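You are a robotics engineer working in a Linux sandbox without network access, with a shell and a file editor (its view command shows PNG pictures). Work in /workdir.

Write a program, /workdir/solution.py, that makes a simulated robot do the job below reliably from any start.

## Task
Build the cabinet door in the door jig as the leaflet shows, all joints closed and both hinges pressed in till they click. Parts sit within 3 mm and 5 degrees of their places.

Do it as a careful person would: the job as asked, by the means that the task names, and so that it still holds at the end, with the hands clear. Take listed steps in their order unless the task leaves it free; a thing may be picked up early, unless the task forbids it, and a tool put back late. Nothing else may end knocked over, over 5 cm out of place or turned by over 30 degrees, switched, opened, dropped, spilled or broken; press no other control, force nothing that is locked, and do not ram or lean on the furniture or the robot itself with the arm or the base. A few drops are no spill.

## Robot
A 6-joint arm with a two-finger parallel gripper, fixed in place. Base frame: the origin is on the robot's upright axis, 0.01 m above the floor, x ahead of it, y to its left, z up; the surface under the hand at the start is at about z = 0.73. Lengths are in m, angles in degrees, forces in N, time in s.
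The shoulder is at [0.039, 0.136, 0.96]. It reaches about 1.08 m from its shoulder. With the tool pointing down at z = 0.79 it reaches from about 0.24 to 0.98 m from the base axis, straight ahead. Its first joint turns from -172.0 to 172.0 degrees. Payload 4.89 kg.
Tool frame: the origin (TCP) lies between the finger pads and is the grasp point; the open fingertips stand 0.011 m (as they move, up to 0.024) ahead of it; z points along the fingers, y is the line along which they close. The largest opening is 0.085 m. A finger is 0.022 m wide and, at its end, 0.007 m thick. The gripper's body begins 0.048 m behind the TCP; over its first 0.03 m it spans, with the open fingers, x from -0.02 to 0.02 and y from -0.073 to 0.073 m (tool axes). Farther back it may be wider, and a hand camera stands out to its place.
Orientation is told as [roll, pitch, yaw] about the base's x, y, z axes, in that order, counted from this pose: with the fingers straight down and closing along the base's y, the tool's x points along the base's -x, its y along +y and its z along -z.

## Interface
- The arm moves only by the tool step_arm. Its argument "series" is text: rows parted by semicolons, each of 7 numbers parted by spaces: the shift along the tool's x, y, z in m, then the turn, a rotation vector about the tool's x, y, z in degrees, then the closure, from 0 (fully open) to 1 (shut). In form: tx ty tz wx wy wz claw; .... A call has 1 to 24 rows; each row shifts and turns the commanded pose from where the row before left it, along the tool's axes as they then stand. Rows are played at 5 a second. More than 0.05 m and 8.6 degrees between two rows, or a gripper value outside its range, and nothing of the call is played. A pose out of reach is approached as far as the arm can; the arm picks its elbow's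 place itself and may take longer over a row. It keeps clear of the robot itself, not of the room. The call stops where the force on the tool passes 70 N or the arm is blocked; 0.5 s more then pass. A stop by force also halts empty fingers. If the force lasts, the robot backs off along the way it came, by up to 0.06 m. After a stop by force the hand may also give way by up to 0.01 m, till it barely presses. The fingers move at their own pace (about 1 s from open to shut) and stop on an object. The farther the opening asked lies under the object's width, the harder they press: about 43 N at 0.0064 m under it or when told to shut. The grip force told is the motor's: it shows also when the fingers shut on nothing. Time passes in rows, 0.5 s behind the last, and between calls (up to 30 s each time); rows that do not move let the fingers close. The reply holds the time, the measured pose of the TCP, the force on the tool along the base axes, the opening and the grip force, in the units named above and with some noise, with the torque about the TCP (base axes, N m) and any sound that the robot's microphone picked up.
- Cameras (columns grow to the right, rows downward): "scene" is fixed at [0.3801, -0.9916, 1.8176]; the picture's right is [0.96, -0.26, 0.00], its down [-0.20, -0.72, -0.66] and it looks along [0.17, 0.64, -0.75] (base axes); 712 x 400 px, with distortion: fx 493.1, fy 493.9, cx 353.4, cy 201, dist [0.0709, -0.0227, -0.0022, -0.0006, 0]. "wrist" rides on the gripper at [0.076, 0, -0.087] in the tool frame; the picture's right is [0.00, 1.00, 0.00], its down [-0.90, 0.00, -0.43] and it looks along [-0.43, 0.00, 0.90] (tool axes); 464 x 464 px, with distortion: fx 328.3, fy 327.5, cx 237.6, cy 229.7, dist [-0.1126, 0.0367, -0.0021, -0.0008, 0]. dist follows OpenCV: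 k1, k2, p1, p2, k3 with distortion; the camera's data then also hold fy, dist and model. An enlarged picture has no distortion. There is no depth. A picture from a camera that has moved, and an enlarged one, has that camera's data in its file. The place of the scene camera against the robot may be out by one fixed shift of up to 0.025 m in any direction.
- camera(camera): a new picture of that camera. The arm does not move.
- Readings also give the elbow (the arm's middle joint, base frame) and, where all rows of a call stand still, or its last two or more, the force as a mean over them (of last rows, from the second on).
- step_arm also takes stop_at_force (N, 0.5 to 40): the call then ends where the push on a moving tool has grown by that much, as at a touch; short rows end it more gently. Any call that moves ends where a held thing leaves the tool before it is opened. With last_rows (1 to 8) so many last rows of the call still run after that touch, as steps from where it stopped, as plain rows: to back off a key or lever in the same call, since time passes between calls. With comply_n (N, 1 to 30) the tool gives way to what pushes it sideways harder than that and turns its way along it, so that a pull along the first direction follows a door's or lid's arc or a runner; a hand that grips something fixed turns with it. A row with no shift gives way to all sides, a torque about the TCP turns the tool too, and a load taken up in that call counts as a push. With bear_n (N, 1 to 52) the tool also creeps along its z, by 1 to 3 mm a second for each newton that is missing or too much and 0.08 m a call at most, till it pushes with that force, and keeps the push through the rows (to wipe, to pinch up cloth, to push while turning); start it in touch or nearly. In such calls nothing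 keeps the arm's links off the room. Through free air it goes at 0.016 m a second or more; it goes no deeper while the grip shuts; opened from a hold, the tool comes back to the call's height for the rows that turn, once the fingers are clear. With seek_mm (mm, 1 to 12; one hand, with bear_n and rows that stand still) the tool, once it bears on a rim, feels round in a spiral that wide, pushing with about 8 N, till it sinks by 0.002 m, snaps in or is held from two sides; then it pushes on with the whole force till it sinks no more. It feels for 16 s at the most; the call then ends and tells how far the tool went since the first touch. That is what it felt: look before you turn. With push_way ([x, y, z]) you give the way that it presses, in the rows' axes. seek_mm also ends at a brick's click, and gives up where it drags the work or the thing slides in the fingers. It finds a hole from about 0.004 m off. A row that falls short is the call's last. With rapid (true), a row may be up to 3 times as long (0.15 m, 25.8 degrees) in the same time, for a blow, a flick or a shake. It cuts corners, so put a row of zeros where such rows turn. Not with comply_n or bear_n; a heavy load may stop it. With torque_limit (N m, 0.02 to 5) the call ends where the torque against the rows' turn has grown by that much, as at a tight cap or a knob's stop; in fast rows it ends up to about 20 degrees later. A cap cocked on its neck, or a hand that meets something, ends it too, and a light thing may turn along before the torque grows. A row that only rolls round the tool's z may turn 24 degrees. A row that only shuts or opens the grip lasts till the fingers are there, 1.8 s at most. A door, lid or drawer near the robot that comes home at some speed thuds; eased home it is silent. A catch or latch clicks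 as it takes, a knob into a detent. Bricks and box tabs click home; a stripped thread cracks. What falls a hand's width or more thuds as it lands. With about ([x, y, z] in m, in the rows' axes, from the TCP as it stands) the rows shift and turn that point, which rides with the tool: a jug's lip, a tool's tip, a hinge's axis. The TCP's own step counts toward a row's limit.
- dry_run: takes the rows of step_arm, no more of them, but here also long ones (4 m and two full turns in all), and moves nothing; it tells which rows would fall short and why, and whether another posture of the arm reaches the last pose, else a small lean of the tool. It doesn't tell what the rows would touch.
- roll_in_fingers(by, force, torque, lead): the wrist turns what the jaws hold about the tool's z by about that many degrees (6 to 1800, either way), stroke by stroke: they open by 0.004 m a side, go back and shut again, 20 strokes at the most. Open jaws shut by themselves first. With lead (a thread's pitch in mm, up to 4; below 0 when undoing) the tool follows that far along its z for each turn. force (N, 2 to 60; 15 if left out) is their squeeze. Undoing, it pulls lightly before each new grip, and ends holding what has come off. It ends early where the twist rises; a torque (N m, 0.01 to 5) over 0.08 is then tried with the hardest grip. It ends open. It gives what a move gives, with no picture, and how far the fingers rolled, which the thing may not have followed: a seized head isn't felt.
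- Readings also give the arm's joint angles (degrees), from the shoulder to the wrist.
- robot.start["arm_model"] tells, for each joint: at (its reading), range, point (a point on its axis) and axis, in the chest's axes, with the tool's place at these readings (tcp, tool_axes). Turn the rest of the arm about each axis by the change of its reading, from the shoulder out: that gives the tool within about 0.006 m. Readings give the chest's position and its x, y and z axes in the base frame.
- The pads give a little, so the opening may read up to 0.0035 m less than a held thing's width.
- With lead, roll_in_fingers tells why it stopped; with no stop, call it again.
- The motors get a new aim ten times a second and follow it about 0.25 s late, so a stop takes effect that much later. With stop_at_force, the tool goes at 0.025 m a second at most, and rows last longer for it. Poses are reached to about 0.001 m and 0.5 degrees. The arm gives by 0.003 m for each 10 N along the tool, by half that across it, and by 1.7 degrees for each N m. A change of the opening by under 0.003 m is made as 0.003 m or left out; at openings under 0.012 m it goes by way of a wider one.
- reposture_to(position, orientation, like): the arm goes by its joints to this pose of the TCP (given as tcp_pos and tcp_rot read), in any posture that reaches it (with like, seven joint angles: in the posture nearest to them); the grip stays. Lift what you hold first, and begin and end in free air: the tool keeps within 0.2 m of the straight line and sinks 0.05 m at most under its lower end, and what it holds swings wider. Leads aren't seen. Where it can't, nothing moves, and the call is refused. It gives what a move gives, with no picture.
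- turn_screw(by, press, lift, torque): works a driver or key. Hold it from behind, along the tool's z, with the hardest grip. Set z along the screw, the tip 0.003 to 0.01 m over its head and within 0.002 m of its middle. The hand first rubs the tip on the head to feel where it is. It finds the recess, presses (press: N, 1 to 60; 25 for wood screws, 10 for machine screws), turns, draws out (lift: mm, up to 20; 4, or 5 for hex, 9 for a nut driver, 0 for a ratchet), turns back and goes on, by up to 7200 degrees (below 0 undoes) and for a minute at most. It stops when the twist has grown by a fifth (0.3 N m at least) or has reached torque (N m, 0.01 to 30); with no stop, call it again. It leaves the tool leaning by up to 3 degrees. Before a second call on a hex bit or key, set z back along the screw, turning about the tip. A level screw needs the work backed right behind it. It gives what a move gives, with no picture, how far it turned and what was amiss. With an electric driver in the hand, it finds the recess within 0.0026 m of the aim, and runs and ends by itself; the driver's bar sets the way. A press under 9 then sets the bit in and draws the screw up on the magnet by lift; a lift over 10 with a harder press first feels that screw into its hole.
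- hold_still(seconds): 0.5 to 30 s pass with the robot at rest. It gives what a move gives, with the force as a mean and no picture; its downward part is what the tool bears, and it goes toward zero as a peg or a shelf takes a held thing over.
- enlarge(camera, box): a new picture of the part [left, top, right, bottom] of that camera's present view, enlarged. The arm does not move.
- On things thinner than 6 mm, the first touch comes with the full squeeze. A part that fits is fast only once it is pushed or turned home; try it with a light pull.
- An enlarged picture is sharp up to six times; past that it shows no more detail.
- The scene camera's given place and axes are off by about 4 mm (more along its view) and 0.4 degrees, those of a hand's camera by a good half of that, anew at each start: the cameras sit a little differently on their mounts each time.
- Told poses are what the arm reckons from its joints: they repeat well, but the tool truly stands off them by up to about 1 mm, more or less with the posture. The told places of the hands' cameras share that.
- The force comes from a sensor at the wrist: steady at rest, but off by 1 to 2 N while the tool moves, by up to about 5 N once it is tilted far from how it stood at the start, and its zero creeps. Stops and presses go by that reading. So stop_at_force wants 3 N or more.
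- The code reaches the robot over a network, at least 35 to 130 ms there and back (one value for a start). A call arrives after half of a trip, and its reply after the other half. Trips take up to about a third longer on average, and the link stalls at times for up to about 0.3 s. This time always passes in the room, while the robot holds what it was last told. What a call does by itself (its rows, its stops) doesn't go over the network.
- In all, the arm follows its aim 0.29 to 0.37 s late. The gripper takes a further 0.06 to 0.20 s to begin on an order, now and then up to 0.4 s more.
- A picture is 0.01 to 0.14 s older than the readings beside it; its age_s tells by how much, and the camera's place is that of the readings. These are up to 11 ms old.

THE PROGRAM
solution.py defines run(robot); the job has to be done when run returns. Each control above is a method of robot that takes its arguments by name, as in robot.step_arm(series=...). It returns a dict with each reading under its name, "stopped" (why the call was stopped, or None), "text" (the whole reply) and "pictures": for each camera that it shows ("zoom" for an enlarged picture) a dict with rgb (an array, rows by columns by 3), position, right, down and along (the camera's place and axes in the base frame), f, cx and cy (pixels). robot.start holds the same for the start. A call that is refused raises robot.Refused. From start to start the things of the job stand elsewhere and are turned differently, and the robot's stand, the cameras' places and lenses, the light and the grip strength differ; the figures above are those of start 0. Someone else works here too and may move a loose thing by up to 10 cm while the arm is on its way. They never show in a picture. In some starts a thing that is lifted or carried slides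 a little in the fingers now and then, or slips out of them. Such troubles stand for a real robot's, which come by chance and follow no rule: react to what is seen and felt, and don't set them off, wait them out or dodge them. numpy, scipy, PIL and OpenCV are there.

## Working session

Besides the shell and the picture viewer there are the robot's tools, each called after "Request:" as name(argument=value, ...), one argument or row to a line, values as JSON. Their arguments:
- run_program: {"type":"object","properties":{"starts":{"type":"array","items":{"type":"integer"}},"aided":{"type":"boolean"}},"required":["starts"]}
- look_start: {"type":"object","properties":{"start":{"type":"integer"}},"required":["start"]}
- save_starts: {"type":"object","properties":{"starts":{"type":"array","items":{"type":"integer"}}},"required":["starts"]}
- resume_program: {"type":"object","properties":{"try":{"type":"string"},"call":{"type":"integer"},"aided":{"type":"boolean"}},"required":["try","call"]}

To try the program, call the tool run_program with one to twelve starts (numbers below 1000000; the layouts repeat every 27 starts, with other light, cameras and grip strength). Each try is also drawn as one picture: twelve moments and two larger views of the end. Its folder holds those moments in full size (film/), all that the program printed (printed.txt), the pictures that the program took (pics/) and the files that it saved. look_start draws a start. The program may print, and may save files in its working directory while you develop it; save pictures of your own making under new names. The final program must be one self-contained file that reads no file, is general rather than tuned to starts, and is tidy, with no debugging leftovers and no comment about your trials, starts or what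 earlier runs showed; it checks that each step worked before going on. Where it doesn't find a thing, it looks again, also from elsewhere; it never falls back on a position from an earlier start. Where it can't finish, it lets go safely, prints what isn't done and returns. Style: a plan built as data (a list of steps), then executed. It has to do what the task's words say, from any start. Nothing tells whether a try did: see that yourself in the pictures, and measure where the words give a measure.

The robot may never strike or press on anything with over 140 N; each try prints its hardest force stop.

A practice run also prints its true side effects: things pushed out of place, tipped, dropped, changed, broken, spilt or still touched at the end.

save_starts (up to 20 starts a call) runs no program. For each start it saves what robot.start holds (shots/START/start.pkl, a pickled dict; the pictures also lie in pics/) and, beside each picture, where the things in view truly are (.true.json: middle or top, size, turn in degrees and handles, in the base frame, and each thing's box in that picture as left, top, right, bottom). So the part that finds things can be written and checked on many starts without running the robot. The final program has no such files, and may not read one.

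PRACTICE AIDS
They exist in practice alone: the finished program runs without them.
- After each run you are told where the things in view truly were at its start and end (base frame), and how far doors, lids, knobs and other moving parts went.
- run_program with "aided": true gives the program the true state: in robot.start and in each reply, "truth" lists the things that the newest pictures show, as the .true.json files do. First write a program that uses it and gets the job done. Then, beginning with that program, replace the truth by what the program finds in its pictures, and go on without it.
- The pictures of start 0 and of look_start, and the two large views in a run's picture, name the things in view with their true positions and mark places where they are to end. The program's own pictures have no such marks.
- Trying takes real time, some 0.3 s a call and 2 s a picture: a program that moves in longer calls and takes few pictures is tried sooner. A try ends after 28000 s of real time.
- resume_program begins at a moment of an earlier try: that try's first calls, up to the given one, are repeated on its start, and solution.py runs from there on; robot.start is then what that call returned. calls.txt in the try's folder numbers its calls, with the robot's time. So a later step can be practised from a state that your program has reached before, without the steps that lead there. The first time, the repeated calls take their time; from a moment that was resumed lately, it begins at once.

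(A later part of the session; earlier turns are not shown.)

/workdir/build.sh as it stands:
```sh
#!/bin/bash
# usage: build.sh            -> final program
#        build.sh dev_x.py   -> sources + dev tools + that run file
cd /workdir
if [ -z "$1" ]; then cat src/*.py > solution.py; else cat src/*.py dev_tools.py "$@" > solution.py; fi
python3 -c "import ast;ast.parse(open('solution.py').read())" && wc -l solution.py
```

Request:
run_program(
  starts=[1000,1001,1002,1003,1004,1005,1006,1007,1008,1009,1010,1011],
  aided=false,
)

```text
start 1000: the program ran to its end; ended at 1288 s after 851 calls; force stops 0; side effects: none; picture: runs/049_start1000/film.png
truly, at the start (base frame, m): plain stile middle [0.644, -0.046, 0.77], turned -84.0 degrees; end rail middle [0.513, 0.39, 0.755], turned 9.0 degrees; end rail middle [0.832, -0.045, 0.763], turned 133.0 degrees; center rail middle [0.684, -0.032, 0.755], turned -175.0 degrees; door slat middle [0.595, -0.364, 0.775], turned -90.0 degrees; door slat middle [0.631, -0.365, 0.775], turned -90.0 degrees; door slat middle [0.667, -0.366, 0.775], turned -90.0 degrees; door slat middle [0.703, -0.364, 0.775], turned -90.0 degrees; door slat middle [0.739, -0.367, 0.775], turned -90.0 degrees; door slat middle [0.775, -0.363, 0.775], turned -90.0 degrees; door slat middle [0.811, -0.366, 0.775], turned -90.0 degrees; door slat middle [0.847, -0.368, 0.775], turned -90.0 degrees; hinge stile middle [0.531, -0.039, 0.755], turned -85.0 degrees; cup hinge middle [0.517, 0.285, 0.755], turned -105.0 degrees; cup hinge middle [0.811, 0.358, 0.755], turned 32.0 degrees; rail block middle [0.668, 0.23, 0.761], turned -90.0 degrees
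truly, at the end (base frame, m): plain stile middle [0.756, -0.049, 0.782], turned -85.0 degrees; end rail middle [0.772, -0.218, 0.879], turned 95.0 degrees; end rail middle [0.74, 0.121, 0.879], turned -85.0 degrees; center rail middle [0.756, -0.049, 0.879], turned -85.0 degrees; door slat middle [0.764, -0.13, 0.938], turned -85.0 degrees; door slat middle [0.764, -0.13, 0.898], turned -85.0 degrees; door slat middle [0.764, -0.131, 0.859], turned -85.0 degrees; door slat middle [0.764, -0.131, 0.819], turned -85.0 degrees; door slat middle [0.748, 0.033, 0.938], turned -85.0 degrees; door slat middle [0.748, 0.033, 0.898], turned -85.0 degrees; door slat middle [0.748, 0.034, 0.859], turned -85.0 degrees; door slat middle [0.748, 0.034, 0.819], turned -85.0 degrees; hinge stile middle [0.756, -0.048, 0.977], turned -85.0 degrees; cup hinge middle [0.73, -0.156, 0.979], turned -85.0 degrees; cup hinge middle [0.71, 0.053, 0.979], turned -85.0 degrees
fit the left rail: the end rail is not seen under the fingers
fit the left rail: the end rail is not where it was
fit the left slat 4: the slat slipped out of the fingers
The door is built.

start 1001: the program ran to its end; ended at 1184 s after 745 calls; force stops 0; side effects: none; picture: runs/049_start1001/film.png
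truly, at the start (base frame, m): plain stile middle [0.671, -0.252, 0.756], turned -94.0 degrees; end rail middle [0.858, 0.201, 0.74], turned 96.0 degrees; end rail middle [0.853, -0.096, 0.747], turned 167.0 degrees; center rail middle [0.911, -0.219, 0.74], turned -32.0 degrees; door slat middle [0.57, -0.558, 0.76], turned -105.0 degrees; door slat middle [0.605, -0.569, 0.76], turned -105.0 degrees; door slat middle [0.639, -0.579, 0.76], turned -105.0 degrees; door slat middle [0.674, -0.587, 0.76], turned -105.0 degrees; door slat middle [0.708, -0.599, 0.76], turned -105.0 degrees; door slat middle [0.744, -0.604, 0.76], turned -105.0 degrees; door slat middle [0.778, -0.617, 0.76], turned -105.0 degrees; door slat middle [0.812, -0.628, 0.76], turned -105.0 degrees; hinge stile middle [0.568, -0.205, 0.74], turned -97.0 degrees; cup hinge middle [0.939, 0.139, 0.741], turned 2.0 degrees
truly, at the end (base frame, m): plain stile middle [0.772, -0.252, 0.768], turned 85.0 degrees; end rail middle [0.786, -0.082, 0.865], turned -95.0 degrees; end rail middle [0.758, -0.421, 0.865], turned 85.0 degrees; center rail middle [0.772, -0.252, 0.865], turned 85.0 degrees; door slat middle [0.765, -0.334, 0.923], turned 85.0 degrees; door slat middle [0.765, -0.335, 0.883], turned 85.0 degrees; door slat middle [0.765, -0.334, 0.844], turned 85.0 degrees; door slat middle [0.765, -0.334, 0.804], turned 85.0 degrees; door slat middle [0.779, -0.17, 0.923], turned 85.0 degrees; door slat middle [0.779, -0.17, 0.883], turned 85.0 degrees; door slat middle [0.779, -0.17, 0.844], turned 85.0 degrees; door slat middle [0.779, -0.17, 0.804], turned 85.0 degrees; hinge stile middle [0.772, -0.252, 0.962], turned -95.0 degrees; cup hinge middle [0.727, -0.353, 0.965], turned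 -95.0 degrees; cup hinge middle [0.745, -0.144, 0.965], turned -95.0 degrees
fit the hinge stile: the hinge stile slipped out of the fingers
The door is built.

start 1002: the program ran to its end; ended at 1192 s after 793 calls; force stops 0; side effects: none; picture: runs/049_start1002/film.png
truly, at the start (base frame, m): plain stile middle [0.599, -0.103, 0.758], turned -87.0 degrees; end rail middle [0.719, -0.079, 0.755], turned 155.0 degrees; end rail middle [0.606, 0.428, 0.743], turned 74.0 degrees; center rail middle [0.837, 0.208, 0.743], turned 163.0 degrees; door slat middle [0.662, -0.424, 0.763], turned -95.0 degrees; door slat middle [0.698, -0.428, 0.763], turned -95.0 degrees; door slat middle [0.734, -0.432, 0.763], turned -95.0 degrees; door slat middle [0.77, -0.433, 0.763], turned -95.0 degrees; door slat middle [0.805, -0.439, 0.763], turned -95.0 degrees; door slat middle [0.841, -0.437, 0.763], turned -95.0 degrees; door slat middle [0.877, -0.444, 0.763], turned -95.0 degrees; door slat middle [0.913, -0.449, 0.763], turned -95.0 degrees; hinge stile middle [0.525, -0.02, 0.743], turned -84.0 degrees; cup hinge middle [0.479, 0.267, 0.743], turned 7.0 degrees; cup hinge middle [0.717, 0.313, 0.743], turned 16.0 degrees
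truly, at the end (base frame, m): plain stile middle [0.734, -0.074, 0.77], turned 95.0 degrees; end rail middle [0.72, 0.096, 0.867], turned -85.0 degrees; end rail middle [0.749, -0.243, 0.867], turned 95.0 degrees; center rail middle [0.735, -0.074, 0.867], turned -85.0 degrees; door slat middle [0.741, -0.155, 0.925], turned 94.0 degrees; door slat middle [0.742, -0.156, 0.886], turned 95.0 degrees; door slat middle [0.742, -0.156, 0.847], turned 95.0 degrees; door slat middle [0.741, -0.156, 0.807], turned 95.0 degrees; door slat middle [0.728, 0.008, 0.925], turned 94.0 degrees; door slat middle [0.728, 0.008, 0.886], turned 95.0 degrees; door slat middle [0.728, 0.01, 0.847], turned 95.0 degrees; door slat middle [0.727, 0.009, 0.807], turned 95.0 degrees; hinge stile middle [0.734, -0.074, 0.964], turned -85.0 degrees; cup hinge middle [0.707, -0.182, 0.967], turned -85.0 degrees; cup hinge middle [0.69, 0.028, 0.967], turned -85.0 degrees
The door is built.

start 1003: the program ran to its end; ended at 1341 s after 837 calls; force stops 0; side effects: none; picture: runs/049_start1003/film.png
truly, at the start (base frame, m): plain stile middle [0.704, -0.205, 0.773], turned -84.0 degrees; end rail middle [0.927, -0.008, 0.757], turned 152.0 degrees; end rail middle [0.9, -0.173, 0.764], turned 83.0 degrees; center rail middle [0.741, -0.17, 0.765], turned 9.0 degrees; door slat middle [0.682, -0.513, 0.777], turned -88.0 degrees; door slat middle [0.718, -0.513, 0.777], turned -88.0 degrees; door slat middle [0.754, -0.513, 0.777], turned -88.0 degrees; door slat middle [0.79, -0.509, 0.777], turned -88.0 degrees; door slat middle [0.826, -0.511, 0.777], turned -88.0 degrees; door slat middle [0.862, -0.506, 0.777], turned -88.0 degrees; door slat middle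 [0.898, -0.508, 0.777], turned -88.0 degrees; door slat middle [0.934, -0.508, 0.777], turned -88.0 degrees; hinge stile middle [0.598, -0.22, 0.757], turned 90.0 degrees; cup hinge middle [0.747, 0.24, 0.758], turned -159.0 degrees; cup hinge middle [0.599, 0.056, 0.758], turned 20.0 degrees; rail block middle [0.797, 0.088, 0.764], turned -100.0 degrees
truly, at the end (base frame, m): plain stile middle [0.806, -0.191, 0.785], turned 87.0 degrees; end rail middle [0.796, -0.361, 0.882], turned 87.0 degrees; end rail middle [0.816, -0.021, 0.882], turned -93.0 degrees; center rail middle [0.806, -0.191, 0.882], turned -93.0 degrees; door slat middle [0.801, -0.273, 0.94], turned -94.0 degrees; door slat middle [0.801, -0.274, 0.9], turned -94.0 degrees; door slat middle [0.801, -0.273, 0.861], turned -93.0 degrees; door slat middle [0.801, -0.274, 0.821], turned -93.0 degrees; door slat middle [0.811, -0.109, 0.94], turned -94.0 degrees; door slat middle [0.811, -0.109, 0.9], turned -94.0 degrees; door slat middle [0.811, -0.108, 0.861], turned -94.0 degrees; door slat middle [0.811, -0.109, 0.821], turned -93.0 degrees; hinge stile middle [0.806, -0.191, 0.979], turned -93.0 degrees; cup hinge middle [0.776, -0.084, 0.982], turned -93.0 degrees; cup hinge middle [0.764, -0.294, 0.982], turned -93.0 degrees
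fit the plain stile: the end rail slipped out of the fingers
fit the left slat 4: the slat slipped out of the fingers
The door is built.

start 1004: the program ran to its end; ended at 1149 s after 732 calls; force stops 0; side effects: none; picture: runs/049_start1004/film.png
truly, at the start (base frame, m): plain stile middle [0.747, -0.165, 0.762], turned 100.0 degrees; end rail middle [0.903, -0.098, 0.755], turned -62.0 degrees; end rail middle [0.752, 0.027, 0.762], turned -169.0 degrees; center rail middle [0.805, 0.351, 0.747], turned -13.0 degrees; door slat middle [0.624, -0.439, 0.767], turned -93.0 degrees; door slat middle [0.66, -0.442, 0.767], turned -93.0 degrees; door slat middle [0.696, -0.445, 0.767], turned -93.0 degrees; door slat middle [0.732, -0.445, 0.767], turned -93.0 degrees; door slat middle [0.768, -0.45, 0.767], turned -93.0 degrees; door slat middle [0.804, -0.448, 0.767], turned -93.0 degrees; door slat middle [0.84, -0.454, 0.767], turned -93.0 degrees; door slat middle [0.876, -0.458, 0.767], turned -93.0 degrees; hinge stile middle [0.642, -0.148, 0.747], turned -88.0 degrees; cup hinge middle [0.879, 0.341, 0.747], turned 127.0 degrees; cup hinge middle [0.646, 0.392, 0.747], turned 16.0 degrees
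truly, at the end (base frame, m): plain stile middle [0.827, -0.105, 0.774], turned -89.0 degrees; end rail middle [0.828, -0.275, 0.871], turned 91.0 degrees; end rail middle [0.825, 0.065, 0.871], turned -89.0 degrees; center rail middle [0.827, -0.106, 0.871], turned 90.0 degrees; door slat middle [0.828, -0.188, 0.929], turned 90.0 degrees; door slat middle [0.828, -0.188, 0.89], turned 90.0 degrees; door slat middle [0.828, -0.188, 0.85], turned 90.0 degrees; door slat middle [0.828, -0.188, 0.811], turned 90.0 degrees; door slat middle [0.826, -0.023, 0.929], turned 90.0 degrees; door slat middle [0.826, -0.023, 0.89], turned 90.0 degrees; door slat middle [0.826, -0.024, 0.85], turned 90.0 degrees; door slat middle [0.826, -0.023, 0.811], turned 90.0 degrees; hinge stile middle [0.827, -0.106, 0.968], turned -90.0 degrees; cup hinge middle [0.79, -0.001, 0.971], turned -90.0 degrees; cup hinge middle [0.791, -0.211, 0.971], turned -90.0 degrees
fit the right slat 2: the slat slipped out of the fingers
The door is built.

start 1005: the program ran to its end; ended at 1464 s after 972 calls; force stops 0; side effects: none; picture: runs/049_start1005/film.png
truly, at the start (base frame, m): plain stile middle [0.671, -0.247, 0.774], turned 88.0 degrees; end rail middle [0.901, 0.137, 0.758], turned 18.0 degrees; end rail middle [0.783, -0.26, 0.77], turned -78.0 degrees; center rail middle [0.914, -0.164, 0.758], turned -141.0 degrees; door slat middle [0.576, -0.567, 0.779], turned -101.0 degrees; door slat middle [0.611, -0.576, 0.779], turned -101.0 degrees; door slat middle [0.646, -0.584, 0.779], turned -101.0 degrees; door slat middle [0.682, -0.589, 0.779], turned -101.0 degrees; door slat middle [0.717, -0.599, 0.779], turned -101.0 degrees; door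 slat middle [0.753, -0.601, 0.779], turned -101.0 degrees; door slat middle [0.787, -0.612, 0.779], turned -101.0 degrees; door slat middle [0.822, -0.621, 0.779], turned -101.0 degrees; hinge stile middle [0.582, -0.209, 0.758], turned -91.0 degrees; cup hinge middle [0.591, 0.181, 0.759], turned 16.0 degrees; cup hinge middle [0.706, 0.257, 0.759], turned -63.0 degrees; rail block middle [0.768, 0.041, 0.765], turned -96.0 degrees
truly, at the end (base frame, m): plain stile middle [0.755, -0.276, 0.786], turned -96.0 degrees; end rail middle [0.738, -0.445, 0.883], turned 84.0 degrees; end rail middle [0.772, -0.107, 0.883], turned -96.0 degrees; center rail middle [0.755, -0.276, 0.883], turned 84.0 degrees; door slat middle [0.746, -0.358, 0.941], turned -96.0 degrees; door slat middle [0.747, -0.358, 0.901], turned -96.0 degrees; door slat middle [0.747, -0.358, 0.862], turned -96.0 degrees; door slat middle [0.747, -0.358, 0.823], turned -96.0 degrees; door slat middle [0.763, -0.194, 0.941], turned -96.0 degrees; door slat middle [0.763, -0.194, 0.901], turned -96.0 degrees; door slat middle [0.763, -0.194, 0.862], turned -96.0 degrees; door slat middle [0.763, -0.194, 0.823], turned -96.0 degrees; hinge stile middle [0.754, -0.277, 0.98], turned -96.0 degrees; cup hinge middle [0.708, -0.378, 0.983], turned -96.0 degrees; cup hinge middle [0.729, -0.169, 0.983], turned -96.0 degrees
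fit the hinge stile: the hinge stile slipped out of the fingers
fit the left hinge: the left hinge would not go in
fit the left hinge: the cup hinge is not where it was
The door is built.

start 1006: the program ran to its end; ended at 1338 s after 852 calls; force stops 0; side effects: none; picture: runs/049_start1006/film.png
truly, at the start (base frame, m): plain stile middle [0.771, -0.08, 0.761], turned -82.0 degrees; end rail middle [0.639, 0.235, 0.745], turned 11.0 degrees; end rail middle [0.921, 0.294, 0.745], turned -162.0 degrees; center rail middle [0.727, 0.367, 0.745], turned 88.0 degrees; door slat middle [0.719, -0.425, 0.766], turned -86.0 degrees; door slat middle [0.755, -0.423, 0.766], turned -86.0 degrees; door slat middle [0.791, -0.421, 0.766], turned -86.0 degrees; door slat middle [0.827, -0.416, 0.766], turned -86.0 degrees; door slat middle [0.863, -0.417, 0.766], turned -86.0 degrees; door slat middle [0.898, -0.41, 0.766], turned -86.0 degrees; door slat middle [0.935, -0.41, 0.766], turned -86.0 degrees; door slat middle [0.971, -0.409, 0.766], turned -86.0 degrees; hinge stile middle [0.644, -0.083, 0.745], turned -89.0 degrees; cup hinge middle [0.681, 0.426, 0.746], turned 88.0 degrees; cup hinge middle [0.908, 0.116, 0.774], turned 54.0 degrees
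truly, at the end (base frame, m): plain stile middle [0.854, -0.054, 0.773], turned -86.0 degrees; end rail middle [0.866, -0.224, 0.87], turned 94.0 degrees; end rail middle [0.844, 0.115, 0.87], turned -86.0 degrees; center rail middle [0.855, -0.054, 0.87], turned -86.0 degrees; door slat middle [0.86, -0.136, 0.928], turned -87.0 degrees; door slat middle [0.86, -0.136, 0.889], turned -87.0 degrees; door slat middle [0.86, -0.136, 0.849], turned -86.0 degrees; door slat middle [0.86, -0.136, 0.81], turned -86.0 degrees; door slat middle [0.849, 0.028, 0.928], turned -87.0 degrees; door slat middle [0.849, 0.028, 0.889], turned 93.0 degrees; door slat middle [0.849, 0.028, 0.849], turned -86.0 degrees; door slat middle [0.849, 0.028, 0.81], turned -86.0 degrees; hinge stile middle [0.854, -0.055, 0.967], turned -86.0 degrees; cup hinge middle [0.812, 0.048, 0.97], turned -86.0 degrees; cup hinge middle [0.825, -0.162, 0.97], turned -86.0 degrees
fit the plain stile: the cup hinge is not seen under the fingers
fit the left rail: the end rail is not seen under the fingers
fit the left rail: the end rail is not where it was
fit the left slat 3: the slat slipped out of the fingers
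fit the left slat 3: the slat slipped out of the fingers
The door is built.

start 1007: the program ran to its end; ended at 1096 s after 744 calls; force stops 0; side effects: none; picture: runs/049_start1007/film.png
truly, at the start (base frame, m): plain stile middle [0.751, -0.147, 0.762], turned -96.0 degrees; end rail middle [0.737, 0.329, 0.746], turned 4.0 degrees; end rail middle [0.912, 0.318, 0.746], turned 26.0 degrees; center rail middle [0.684, 0.077, 0.746], turned 89.0 degrees; door slat middle [0.623, -0.469, 0.767], turned -96.0 degrees; door slat middle [0.659, -0.474, 0.767], turned -96.0 degrees; door slat middle [0.694, -0.479, 0.767], turned -96.0 degrees; door slat middle [0.73, -0.481, 0.767], turned -96.0 degrees; door slat middle [0.766, -0.488, 0.767], turned -96.0 degrees; door slat middle [0.802, -0.488, 0.767], turned -96.0 degrees; door slat middle [0.837, -0.495, 0.767], turned -96.0 degrees; door slat middle [0.873, -0.501, 0.767], turned -96.0 degrees; hinge stile middle [0.647, -0.161, 0.746], turned -86.0 degrees; cup hinge middle [0.805, 0.356, 0.747], turned 99.0 degrees; cup hinge middle [0.68, 0.151, 0.747], turned 175.0 degrees; rail block middle [0.839, 0.145, 0.753], turned -96.0 degrees
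truly, at the end (base frame, m): plain stile middle [0.855, -0.159, 0.774], turned -96.0 degrees; end rail middle [0.836, -0.328, 0.871], turned 84.0 degrees; end rail middle [0.874, 0.01, 0.871], turned -96.0 degrees; center rail middle [0.855, -0.159, 0.871], turned -96.0 degrees; door slat middle [0.846, -0.241, 0.929], turned -97.0 degrees; door slat middle [0.846, -0.241, 0.89], turned -97.0 degrees; door slat middle [0.846, -0.24, 0.85], turned -96.0 degrees; door slat middle [0.845, -0.241, 0.811], turned -96.0 degrees; door slat middle [0.864, -0.077, 0.929], turned -97.0 degrees; door slat middle [0.864, -0.078, 0.89], turned -97.0 degrees; door slat middle [0.864, -0.077, 0.85], turned -97.0 degrees; door slat middle [0.864, -0.077, 0.811], turned -96.0 degrees; hinge stile middle [0.854, -0.159, 0.968], turned -96.0 degrees; cup hinge middle [0.83, -0.051, 0.971], turned -96.0 degrees; cup hinge middle [0.807, -0.26, 0.971], turned -96.0 degrees
The door is built.

start 1008: the program ran to its end; ended at 1310 s after 1010 calls; force stops 0; side effects: none; picture: runs/049_start1008/film.png
truly, at the start (base frame, m): plain stile middle [0.601, -0.089, 0.765], turned -90.0 degrees; end rail middle [0.511, 0.281, 0.765], turned 18.0 degrees; end rail middle [0.865, 0.132, 0.749], turned 21.0 degrees; center rail middle [0.575, 0.437, 0.749], turned -67.0 degrees; door slat middle [0.503, -0.507, 0.77], turned -90.0 degrees; door slat middle [0.539, -0.509, 0.77], turned -90.0 degrees; door slat middle [0.575, -0.51, 0.77], turned -90.0 degrees; door slat middle [0.611, -0.508, 0.77], turned -90.0 degrees; door slat middle [0.647, -0.511, 0.77], turned -90.0 degrees; door slat middle [0.683, -0.507, 0.77], turned -90.0 degrees; door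 slat middle [0.719, -0.511, 0.77], turned -90.0 degrees; door slat middle [0.755, -0.513, 0.77], turned -90.0 degrees; hinge stile middle [0.5, -0.078, 0.749], turned -91.0 degrees; cup hinge middle [0.809, 0.049, 0.75], turned 55.0 degrees; cup hinge middle [0.654, 0.372, 0.75], turned -81.0 degrees
truly, at the end (base frame, m): plain stile middle [0.709, -0.132, 0.777], turned -91.0 degrees; end rail middle [0.711, 0.038, 0.874], turned -91.0 degrees; end rail middle [0.707, -0.302, 0.874], turned 89.0 degrees; center rail middle [0.709, -0.132, 0.874], turned 89.0 degrees; door slat middle [0.708, -0.215, 0.932], turned -91.0 degrees; door slat middle [0.708, -0.215, 0.893], turned -91.0 degrees; door slat middle [0.709, -0.214, 0.853], turned -91.0 degrees; door slat middle [0.708, -0.214, 0.814], turned -91.0 degrees; door slat middle [0.71, -0.049, 0.932], turned -91.0 degrees; door slat middle [0.71, -0.049, 0.893], turned -91.0 degrees; door slat middle [0.71, -0.05, 0.853], turned -91.0 degrees; door slat middle [0.71, -0.049, 0.814], turned -91.0 degrees; hinge stile middle [0.709, -0.132, 0.971], turned -91.0 degrees; cup hinge middle [0.671, -0.237, 0.974], turned -91.0 degrees; cup hinge middle [0.674, -0.027, 0.974], turned -91.0 degrees
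fit the right slat 1: the right slat 1 would not go in
The door is built.

start 1009: the program ran to its end; ended at 1168 s after 750 calls; force stops 0; side effects: none; picture: runs/049_start1009/film.png
truly, at the start (base frame, m): plain stile middle [0.69, -0.111, 0.767], turned -94.0 degrees; end rail middle [0.607, 0.299, 0.752], turned -121.0 degrees; end rail middle [0.895, -0.076, 0.758], turned 140.0 degrees; center rail middle [0.805, -0.079, 0.764], turned 121.0 degrees; door slat middle [0.577, -0.438, 0.772], turned -94.0 degrees; door slat middle [0.613, -0.442, 0.772], turned -94.0 degrees; door slat middle [0.649, -0.445, 0.772], turned -94.0 degrees; door slat middle [0.685, -0.445, 0.772], turned -94.0 degrees; door slat middle [0.72, -0.451, 0.772], turned -94.0 degrees; door slat middle [0.757, -0.449, 0.772], turned -94.0 degrees; door slat middle [0.792, -0.455, 0.772], turned -94.0 degrees; door slat middle [0.828, -0.459, 0.772], turned -94.0 degrees; hinge stile middle [0.605, -0.106, 0.752], turned -94.0 degrees; cup hinge middle [0.667, 0.343, 0.752], turned 88.0 degrees; cup hinge middle [0.836, 0.282, 0.752], turned 129.0 degrees; slat block middle [0.702, -0.448, 0.753], turned -94.0 degrees
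truly, at the end (base frame, m): plain stile middle [0.794, -0.118, 0.779], turned 86.0 degrees; end rail middle [0.783, -0.287, 0.876], turned 86.0 degrees; end rail middle [0.805, 0.052, 0.876], turned -94.0 degrees; center rail middle [0.794, -0.118, 0.876], turned -94.0 degrees; door slat middle [0.789, -0.201, 0.934], turned 86.0 degrees; door slat middle [0.789, -0.2, 0.895], turned 86.0 degrees; door slat middle [0.789, -0.201, 0.856], turned 86.0 degrees; door slat middle [0.789, -0.2, 0.816], turned 86.0 degrees; door slat middle [0.8, -0.036, 0.934], turned 86.0 degrees; door slat middle [0.8, -0.035, 0.895], turned 86.0 degrees; door slat middle [0.8, -0.035, 0.856], turned 86.0 degrees; door slat middle [0.799, -0.035, 0.816], turned 86.0 degrees; hinge stile middle [0.794, -0.118, 0.973], turned -94.0 degrees; cup hinge middle [0.751, -0.22, 0.976], turned -94.0 degrees; cup hinge middle [0.765, -0.011, 0.976], turned -94.0 degrees
The door is built.

start 1010: the program ran to its end; ended at 1191 s after 764 calls; force stops 0; side effects: none; picture: runs/049_start1010/film.png
truly, at the start (base frame, m): plain stile middle [0.609, 0.024, 0.758], turned -97.0 degrees; end rail middle [0.871, 0.057, 0.742], turned 155.0 degrees; end rail middle [0.83, 0.026, 0.761], turned -147.0 degrees; center rail middle [0.702, -0.015, 0.754], turned -162.0 degrees; door slat middle [0.526, -0.328, 0.763], turned -118.0 degrees; door slat middle [0.557, -0.346, 0.763], turned -118.0 degrees; door slat middle [0.589, -0.364, 0.763], turned -118.0 degrees; door slat middle [0.621, -0.379, 0.763], turned -118.0 degrees; door slat middle [0.651, -0.399, 0.763], turned -118.0 degrees; door slat middle [0.685, -0.412, 0.763], turned -118.0 degrees; door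 slat middle [0.715, -0.432, 0.763], turned -118.0 degrees; door slat middle [0.746, -0.451, 0.763], turned -118.0 degrees; hinge stile middle [0.535, -0.035, 0.742], turned -94.0 degrees; cup hinge middle [0.549, 0.305, 0.743], turned 155.0 degrees; cup hinge middle [0.629, 0.462, 0.743], turned 41.0 degrees; rail block middle [0.786, 0.229, 0.749], turned -109.0 degrees
truly, at the end (base frame, m): plain stile middle [0.73, -0.039, 0.77], turned -93.0 degrees; end rail middle [0.722, -0.209, 0.867], turned 87.0 degrees; end rail middle [0.737, 0.131, 0.867], turned -92.0 degrees; center rail middle [0.73, -0.039, 0.867], turned -93.0 degrees; door slat middle [0.726, -0.121, 0.925], turned 87.0 degrees; door slat middle [0.726, -0.121, 0.885], turned 87.0 degrees; door slat middle [0.726, -0.12, 0.846], turned 87.0 degrees; door slat middle [0.726, -0.121, 0.807], turned 87.0 degrees; door slat middle [0.733, 0.044, 0.925], turned 87.0 degrees; door slat middle [0.733, 0.043, 0.885], turned 87.0 degrees; door slat middle [0.734, 0.044, 0.846], turned 87.0 degrees; door slat middle [0.733, 0.044, 0.807], turned 87.0 degrees; hinge stile middle [0.729, -0.039, 0.964], turned -93.0 degrees; cup hinge middle [0.689, -0.142, 0.966], turned -93.0 degrees; cup hinge middle [0.698, 0.068, 0.966], turned -93.0 degrees
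The door is built.

start 1011: the program ran to its end; ended at 1236 s after 731 calls; force stops 0; side effects: none; picture: runs/049_start1011/film.png
truly, at the start (base frame, m): plain stile middle [0.674, -0.113, 0.756], turned 80.0 degrees; end rail middle [0.884, 0.274, 0.747], turned -113.0 degrees; end rail middle [0.909, -0.036, 0.74], turned -169.0 degrees; center rail middle [0.771, 0.329, 0.74], turned -54.0 degrees; door slat middle [0.681, -0.448, 0.761], turned -99.0 degrees; door slat middle [0.716, -0.454, 0.761], turned -99.0 degrees; door slat middle [0.751, -0.461, 0.761], turned -99.0 degrees; door slat middle [0.787, -0.465, 0.761], turned -99.0 degrees; door slat middle [0.822, -0.474, 0.761], turned -99.0 degrees; door slat middle [0.859, -0.475, 0.761], turned -99.0 degrees; door slat middle [0.894, -0.484, 0.761], turned -99.0 degrees; door slat middle [0.929, -0.492, 0.761], turned -99.0 degrees; hinge stile middle [0.564, 0.182, 0.74], turned 94.0 degrees; cup hinge middle [0.949, 0.211, 0.768], turned 83.0 degrees; cup hinge middle [0.744, 0.401, 0.741], turned -92.0 degrees; rail block middle [0.784, 0.2, 0.747], turned -97.0 degrees
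truly, at the end (base frame, m): plain stile middle [0.799, -0.137, 0.768], turned 92.0 degrees; end rail middle [0.792, 0.033, 0.865], turned -87.0 degrees; end rail middle [0.806, -0.307, 0.865], turned 92.0 degrees; center rail middle [0.799, -0.137, 0.865], turned 93.0 degrees; door slat middle [0.676, -0.449, 0.76], turned -100.0 degrees; door slat middle [0.803, -0.221, 0.844], turned 92.0 degrees; door slat middle [0.802, -0.221, 0.805], turned 92.0 degrees; door slat middle [0.695, -0.384, 0.767], turned -105.0 degrees; door slat middle [0.795, -0.055, 0.923], turned 92.0 degrees; door slat middle [0.796, -0.055, 0.883], turned 92.0 degrees; door slat middle [0.795, -0.055, 0.844], turned 92.0 degrees; door slat middle [0.796, -0.055, 0.805], turned 92.0 degrees; hinge stile middle [0.564, 0.182, 0.74], turned 94.0 degrees; cup hinge middle [0.669, 0.136, 0.768], turned 62.0 degrees; cup hinge middle [0.744, 0.401, 0.741], turned -92.0 degrees
fit the right slat 1: the slat slipped out of the fingers
fit the right slat 3: the slat cannot be gripped as it lies
fit the right slat 3: the slat block cannot be slid along
fit the right slat 3: the slat block cannot be slid along
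fit the right slat 3: the slat block cannot be slid along
fit the right slat 3: the slat block cannot be slid along
fit the right slat 3: the slat block cannot be slid along
fit the right slat 3: the slat block cannot be slid along
fit the right slat 3: the slat block cannot be slid along
fit the right slat 3: the slat block cannot be slid along
fit the right slat 3: the slat block cannot be slid along
fit the right slat 3: the slat block cannot be slid along
fit the right slat 3: the slat block cannot be slid along
fit the right slat 3: the slat block cannot be slid along
fit the right slat 3: the slat block cannot be slid along
fit the right slat 3: the slat block cannot be slid along
fit the right slat 3: the slat block cannot be slid along
fit the right slat 3: the slat block cannot be slid along
fit the right slat 3: the slat block cannot be slid along
fit the right slat 3: the slat block cannot be slid along
fit the right slat 3: the slat block cannot be slid along
Not done: fit the right slat 3; fit the right slat 4; fit the hinge stile; fit the right hinge; fit the left hinge; check the door; take the hand away
```

View /workdir/runs/049_start1011/film.png

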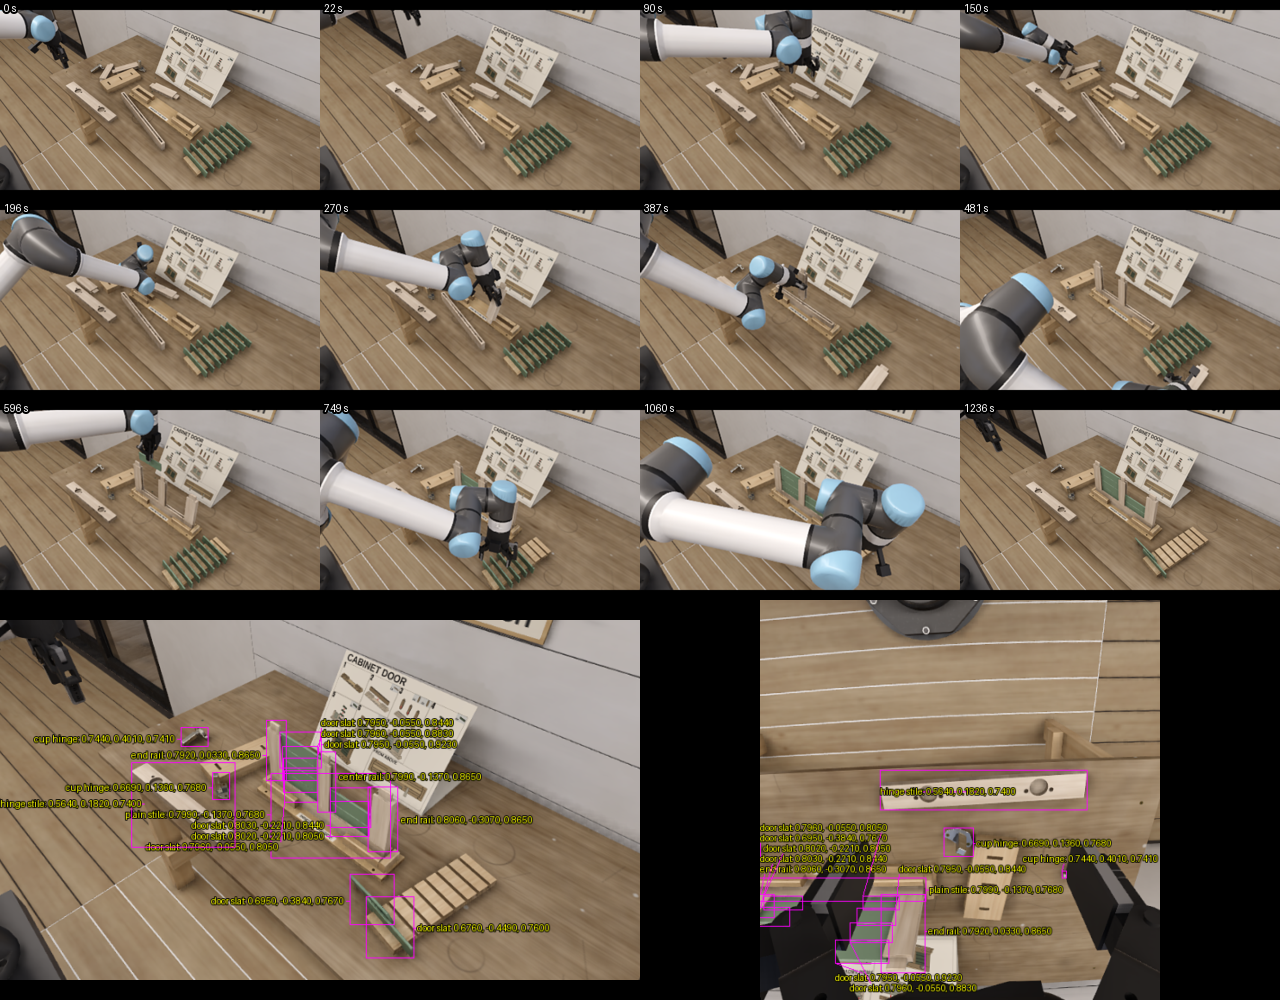

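```bash
cd /workdir && ./build.sh dev_run.py; grep -n "" src/i_grips.py | cut -d: -f2-
```

```text
2567 solution.py
# ---------------------------------------------------------------- grips

Grip = namedtuple("Grip", "tool width inward cost")


def pinches(middle, size, closing, inward, offsets, tilts, depths):
    """Grips on a bar (mm), each with the tool's pose in the part's frame.

    The fingers close along one of the bar's axes and come in along another, tilted about the first.
    Offsets along the third axis, tilts and depths come as {value: cost}.
    """
    width, lengthwise = np.abs(closing) @ size * MM, np.abs(np.cross(closing, inward))
    grips = []
    for offset, tilt, depth, side in itertools.product(offsets, tilts, depths, (1, -1)):
        sine, cosine = np.sin(np.radians(tilt)), np.cos(np.radians(tilt))
        along = cosine * inward + sine * lengthwise
        tip = middle + offset * lengthwise + (depth - 11 * abs(sine) - np.abs(inward) @ size / 2) * inward
        axes = np.c_[np.cross(side * closing, along), side * closing, along]
        tool = pose(axes, tip * MM - finger_reach(width) * along)
        grips.append(Grip(tool, width, inward, offsets[offset] + tilts[tilt] + depths[depth]))
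    return grips


def remembered(goal_for):
    """The same function of a grip, but working each answer out only once."""
    known = {}
    return lambda grip: known[id(grip)] if id(grip) in known else known.setdefault(id(grip), goal_for(grip))


def either_way(costs):
    return {sign * value: cost for value, cost in costs.items() for sign in (1, -1)}


@functools.lru_cache(maxsize=None)
def grips_for(shape):
    """All grips on the shape, the best first."""
    origin, grips = np.zeros(3), []
    for way in (1, -1):
        if shape in (PLAIN_STILE, HINGE_STILE):
            size, tilts = (390, 19, 50), either_way({0: 0, 20: 1})
            grips += pinches(origin, size, Y, way * Z, either_way({30: 0, 0: 1, 50: 2}), tilts, {22: 0, 14: 1})
            grips += pinches(origin, size, Z, way * Y, either_way({0: 0, 30: 0.2, 50: 2}), tilts, {12: 0})
        elif shape in (END_RAIL, CENTER_RAIL):
            size = (np.ptp(shape.corners[:, 0]) / MM, 19, 144)
            offsets = either_way({0: 0, 20: 0.2, 40: 0.8, 58: 2})
            tilts = either_way({45: 0, 30: 0.1, 15: 0.2, 0: 0.2, 60: 1})
            grips += pinches(origin, size, X, way * Y, offsets, tilts, {16.5: 0, 12: 2, 7: 5, 5: 7})
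            grips += pinches(origin, size, Y, way * X, offsets, tilts, {28: 0, 16: 1.5})
        elif shape is SLAT:
            size = (139, 6, 39.5)
            offsets, tilts = either_way({0: 0, 20: 2}), either_way({0: 0, 25: 3})
            grips += pinches(origin, size, Y, way * Z, offsets, tilts, {16: 0, 11: 1})
            offsets, tilts = either_way({0: 0, 20: 0.5, 38: 2}), either_way({0: 0, 12: 1, 25: 2})
            grips += pinches(origin, size, Z, way * Y, offsets, tilts, {11: 0, 4.5: 1})
        else:
            arm, size = np.array([0, -37, 8.5]), (17.5, 51, 13.9)
            tilts = {45: 0, 30: 0.5, 60: 0.5, 15: 1, 0: 1.5, -15: 2, -30: 2.5, -45: 3}
            grips += pinches(arm, size, X, way * Z, {10: 0, 0: 0.5, -10: 1.5}, tilts, {16: 0, 12: 1})
    if shape is HINGE:
        grips += pinches(arm, size, X, Y, {0: 0}, either_way({0: 1, 20: 0.5, 40: 0}), {32: 0})
    return sorted(grips, key=lambda grip: grip.cost)
```

Request:
run_program(
  starts=[1011,1008,1005],
  aided=true,
)

```text
start 1011: the program ran to its end; ended at 1598 s after 1071 calls; force stops 0; side effects: none; picture: runs/050_start1011/film.png
truly, at the start (base frame, m): plain stile middle [0.674, -0.113, 0.756], turned 80.0 degrees; end rail middle [0.884, 0.274, 0.747], turned -113.0 degrees; end rail middle [0.909, -0.036, 0.74], turned -169.0 degrees; center rail middle [0.771, 0.329, 0.74], turned -54.0 degrees; door slat middle [0.681, -0.448, 0.761], turned -99.0 degrees; door slat middle [0.716, -0.454, 0.761], turned -99.0 degrees; door slat middle [0.751, -0.461, 0.761], turned -99.0 degrees; door slat middle [0.787, -0.465, 0.761], turned -99.0 degrees; door slat middle [0.822, -0.474, 0.761], turned -99.0 degrees; door slat middle [0.859, -0.475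, 0.761], turned -99.0 degrees; door slat middle [0.894, -0.484, 0.761], turned -99.0 degrees; door slat middle [0.929, -0.492, 0.761], turned -99.0 degrees; hinge stile middle [0.564, 0.182, 0.74], turned 94.0 degrees; cup hinge middle [0.949, 0.211, 0.768], turned 83.0 degrees; cup hinge middle [0.744, 0.401, 0.741], turned -92.0 degrees; rail block middle [0.784, 0.2, 0.747], turned -97.0 degrees
truly, at the end (base frame, m): plain stile middle [0.798, -0.138, 0.768], turned 92.0 degrees; end rail middle [0.792, 0.032, 0.865], turned -88.0 degrees; end rail middle [0.805, -0.308, 0.865], turned 92.0 degrees; center rail middle [0.799, -0.138, 0.865], turned 92.0 degrees; door slat middle [0.802, -0.221, 0.923], turned 92.0 degrees; door slat middle [0.802, -0.221, 0.883], turned 92.0 degrees; door slat middle [0.802, -0.221, 0.844], turned 92.0 degrees; door slat middle [0.802, -0.221, 0.805], turned 92.0 degrees; door slat middle [0.795, -0.056, 0.923], turned -88.0 degrees; door slat middle [0.796, -0.056, 0.883], turned 92.0 degrees; door slat middle [0.795, -0.056, 0.844], turned 92.0 degrees; door slat middle [0.795, -0.056, 0.805], turned 92.0 degrees; hinge stile middle [0.798, -0.138, 0.962], turned -88.0 degrees; cup hinge middle [0.758, -0.035, 0.965], turned -88.0 degrees; cup hinge middle [0.766, -0.245, 0.965], turned -88.0 degrees
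[449] fit the left slat 4: the slat slipped out of the fingers
[724] fit the right hinge: the cup hinge is not seen under the fingers
[989] fit the left hinge: the left hinge would not go in
[997] fit the left hinge: the cup hinge is not where it was
[1071] The door is built.

start 1008: the program ran to its end; ended at 1465 s after 829 calls; force stops 0; side effects: cd hinge on the floor; picture: runs/050_start1008/film.png
truly, at the start (base frame, m): plain stile middle [0.601, -0.089, 0.765], turned -90.0 degrees; end rail middle [0.511, 0.281, 0.765], turned 18.0 degrees; end rail middle [0.865, 0.132, 0.749], turned 21.0 degrees; center rail middle [0.575, 0.437, 0.749], turned -67.0 degrees; door slat middle [0.503, -0.507, 0.77], turned -90.0 degrees; door slat middle [0.539, -0.509, 0.77], turned -90.0 degrees; door slat middle [0.575, -0.51, 0.77], turned -90.0 degrees; door slat middle [0.611, -0.508, 0.77], turned -90.0 degrees; door slat middle [0.647, -0.511, 0.77], turned -90.0 degrees; door slat middle [0.683, -0.507, 0.77], turned -90.0 degrees; door slat middle [0.719, -0.511, 0.77], turned -90.0 degrees; door slat middle [0.755, -0.513, 0.77], turned -90.0 degrees; hinge stile middle [0.5, -0.078, 0.749], turned -91.0 degrees; cup hinge middle [0.809, 0.049, 0.75], turned 55.0 degrees; cup hinge middle [0.654, 0.372, 0.75], turned -81.0 degrees
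truly, at the end (base frame, m): plain stile middle [0.709, -0.131, 0.777], turned -91.0 degrees; end rail middle [0.711, 0.039, 0.874], turned -91.0 degrees; end rail middle [0.707, -0.302, 0.874], turned 89.0 degrees; center rail middle [0.709, -0.132, 0.874], turned 89.0 degrees; door slat middle [0.708, -0.215, 0.932], turned 90.0 degrees; door slat middle [0.709, -0.215, 0.893], turned 89.0 degrees; door slat middle [0.709, -0.214, 0.853], turned 89.0 degrees; door slat middle [0.708, -0.215, 0.814], turned 89.0 degrees; door slat middle [0.71, -0.05, 0.932], turned 90.0 degrees; door slat middle [0.711, -0.05, 0.893], turned 90.0 degrees; door slat middle [0.71, -0.049, 0.853], turned 89.0 degrees; door slat middle [0.71, -0.049, 0.814], turned 89.0 degrees; hinge stile middle [0.709, -0.132, 0.971], turned -91.0 degrees; cup hinge middle [0.153, -0.96, 0.017], turned 167.0 degrees; cup hinge middle [0.672, -0.236, 0.974], turned -91.0 degrees
[223] fit the right rail: the end rail slipped out of the fingers
[290] fit the left slat 1: the slat slipped out of the fingers
[444] fit the left slat 4: the slat slipped out of the fingers
[714] fit the right hinge: the cup hinge slipped out of the fingers
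[809] fit the left hinge: division by zero
[810] fit the left hinge: division by zero
[811] fit the left hinge: division by zero
[812] fit the left hinge: division by zero
[813] fit the left hinge: division by zero
[814] fit the left hinge: division by zero
[815] fit the left hinge: division by zero
[816] fit the left hinge: division by zero
[817] fit the left hinge: division by zero
[818] fit the left hinge: division by zero
[819] fit the left hinge: division by zero
[820] fit the left hinge: division by zero
[821] fit the left hinge: division by zero
[822] fit the left hinge: division by zero
[823] fit the left hinge: division by zero
[824] fit the left hinge: division by zero
[825] fit the left hinge: division by zero
[826] fit the left hinge: division by zero
[827] fit the left hinge: division by zero
[828] fit the left hinge: division by zero
[829] Not done: fit the left hinge; check the door; take the hand away

start 1005: the program ran to its end; ended at 3826 s after 1312 calls; force stops 0; side effects: none; picture: runs/050_start1005/film.png
truly, at the start (base frame, m): plain stile middle [0.671, -0.247, 0.774], turned 88.0 degrees; end rail middle [0.901, 0.137, 0.758], turned 18.0 degrees; end rail middle [0.783, -0.26, 0.77], turned -78.0 degrees; center rail middle [0.914, -0.164, 0.758], turned -141.0 degrees; door slat middle [0.576, -0.567, 0.779], turned -101.0 degrees; door slat middle [0.611, -0.576, 0.779], turned -101.0 degrees; door slat middle [0.646, -0.584, 0.779], turned -101.0 degrees; door slat middle [0.682, -0.589, 0.779], turned -101.0 degrees; door slat middle [0.717, -0.599, 0.779], turned -101.0 degrees; door slat middle [0.753, -0.601, 0.779], turned -101.0 degrees; door slat middle [0.787, -0.612, 0.779], turned -101.0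 degrees; door slat middle [0.822, -0.621, 0.779], turned -101.0 degrees; hinge stile middle [0.582, -0.209, 0.758], turned -91.0 degrees; cup hinge middle [0.591, 0.181, 0.759], turned 16.0 degrees; cup hinge middle [0.706, 0.257, 0.759], turned -63.0 degrees; rail block middle [0.768, 0.041, 0.765], turned -96.0 degrees
truly, at the end (base frame, m): plain stile middle [0.755, -0.276, 0.786], turned -96.0 degrees; end rail middle [0.772, -0.106, 0.883], turned -96.0 degrees; end rail middle [0.738, -0.445, 0.883], turned 84.0 degrees; center rail middle [0.755, -0.275, 0.883], turned 84.0 degrees; door slat middle [0.747, -0.358, 0.823], turned -96.0 degrees; door slat middle [0.764, -0.194, 0.941], turned -96.0 degrees; door slat middle [0.747, -0.357, 0.862], turned -96.0 degrees; door slat middle [0.763, -0.193, 0.901], turned -96.0 degrees; door slat middle [0.763, -0.194, 0.862], turned -96.0 degrees; door slat middle [0.738, -0.282, 0.78], turned -96.0 degrees; door slat middle [0.763, -0.194, 0.823], turned -96.0 degrees; door slat middle [0.839, -0.706, 0.752], turned -116.0 degrees; hinge stile middle [0.582, -0.209, 0.758], turned -91.0 degrees; cup hinge middle [0.591, 0.181, 0.759], turned 16.0 degrees; cup hinge middle [0.706, 0.257, 0.759], turned -63.0 degrees
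[296] fit the left slat 1: the slat slipped out of the fingers
[362] fit the left slat 2: the slat slipped out of the fingers
[376] fit the left slat 2: the slat is not in its seat
[517] fit the left slat 4: the slat slipped out of the fingers
[622] fit the right slat 2: the slat is not where it was
[715] fit the right slat 3: the slat cannot be gripped as it lies
[734] fit the right slat 3: the slat cannot be gripped as it lies
[779] fit the right slat 3: the slat cannot be gripped as it lies
[798] fit the right slat 3: the slat cannot be gripped as it lies
[843] fit the right slat 3: the slat cannot be gripped as it lies
[862] fit the right slat 3: the slat cannot be gripped as it lies
[907] fit the right slat 3: the slat cannot be gripped as it lies
[926] fit the right slat 3: the slat cannot be gripped as it lies
[971] fit the right slat 3: the slat cannot be gripped as it lies
[990] fit the right slat 3: the slat cannot be gripped as it lies
[1035] fit the right slat 3: the slat cannot be gripped as it lies
[1054] fit the right slat 3: the slat cannot be gripped as it lies
[1099] fit the right slat 3: the slat cannot be gripped as it lies
[1118] fit the right slat 3: the slat cannot be gripped as it lies
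[1163] fit the right slat 3: the slat cannot be gripped as it lies
[1182] fit the right slat 3: the slat cannot be gripped as it lies
[1227] fit the right slat 3: the slat cannot be gripped as it lies
[1246] fit the right slat 3: the slat cannot be gripped as it lies
[1291] fit the right slat 3: the slat cannot be gripped as it lies
[1310] fit the right slat 3: the slat cannot be gripped as it lies
[1312] Not done: fit the right slat 3; fit the right slat 4; fit the hinge stile; fit the right hinge; fit the left hinge; check the door; take the hand away
```

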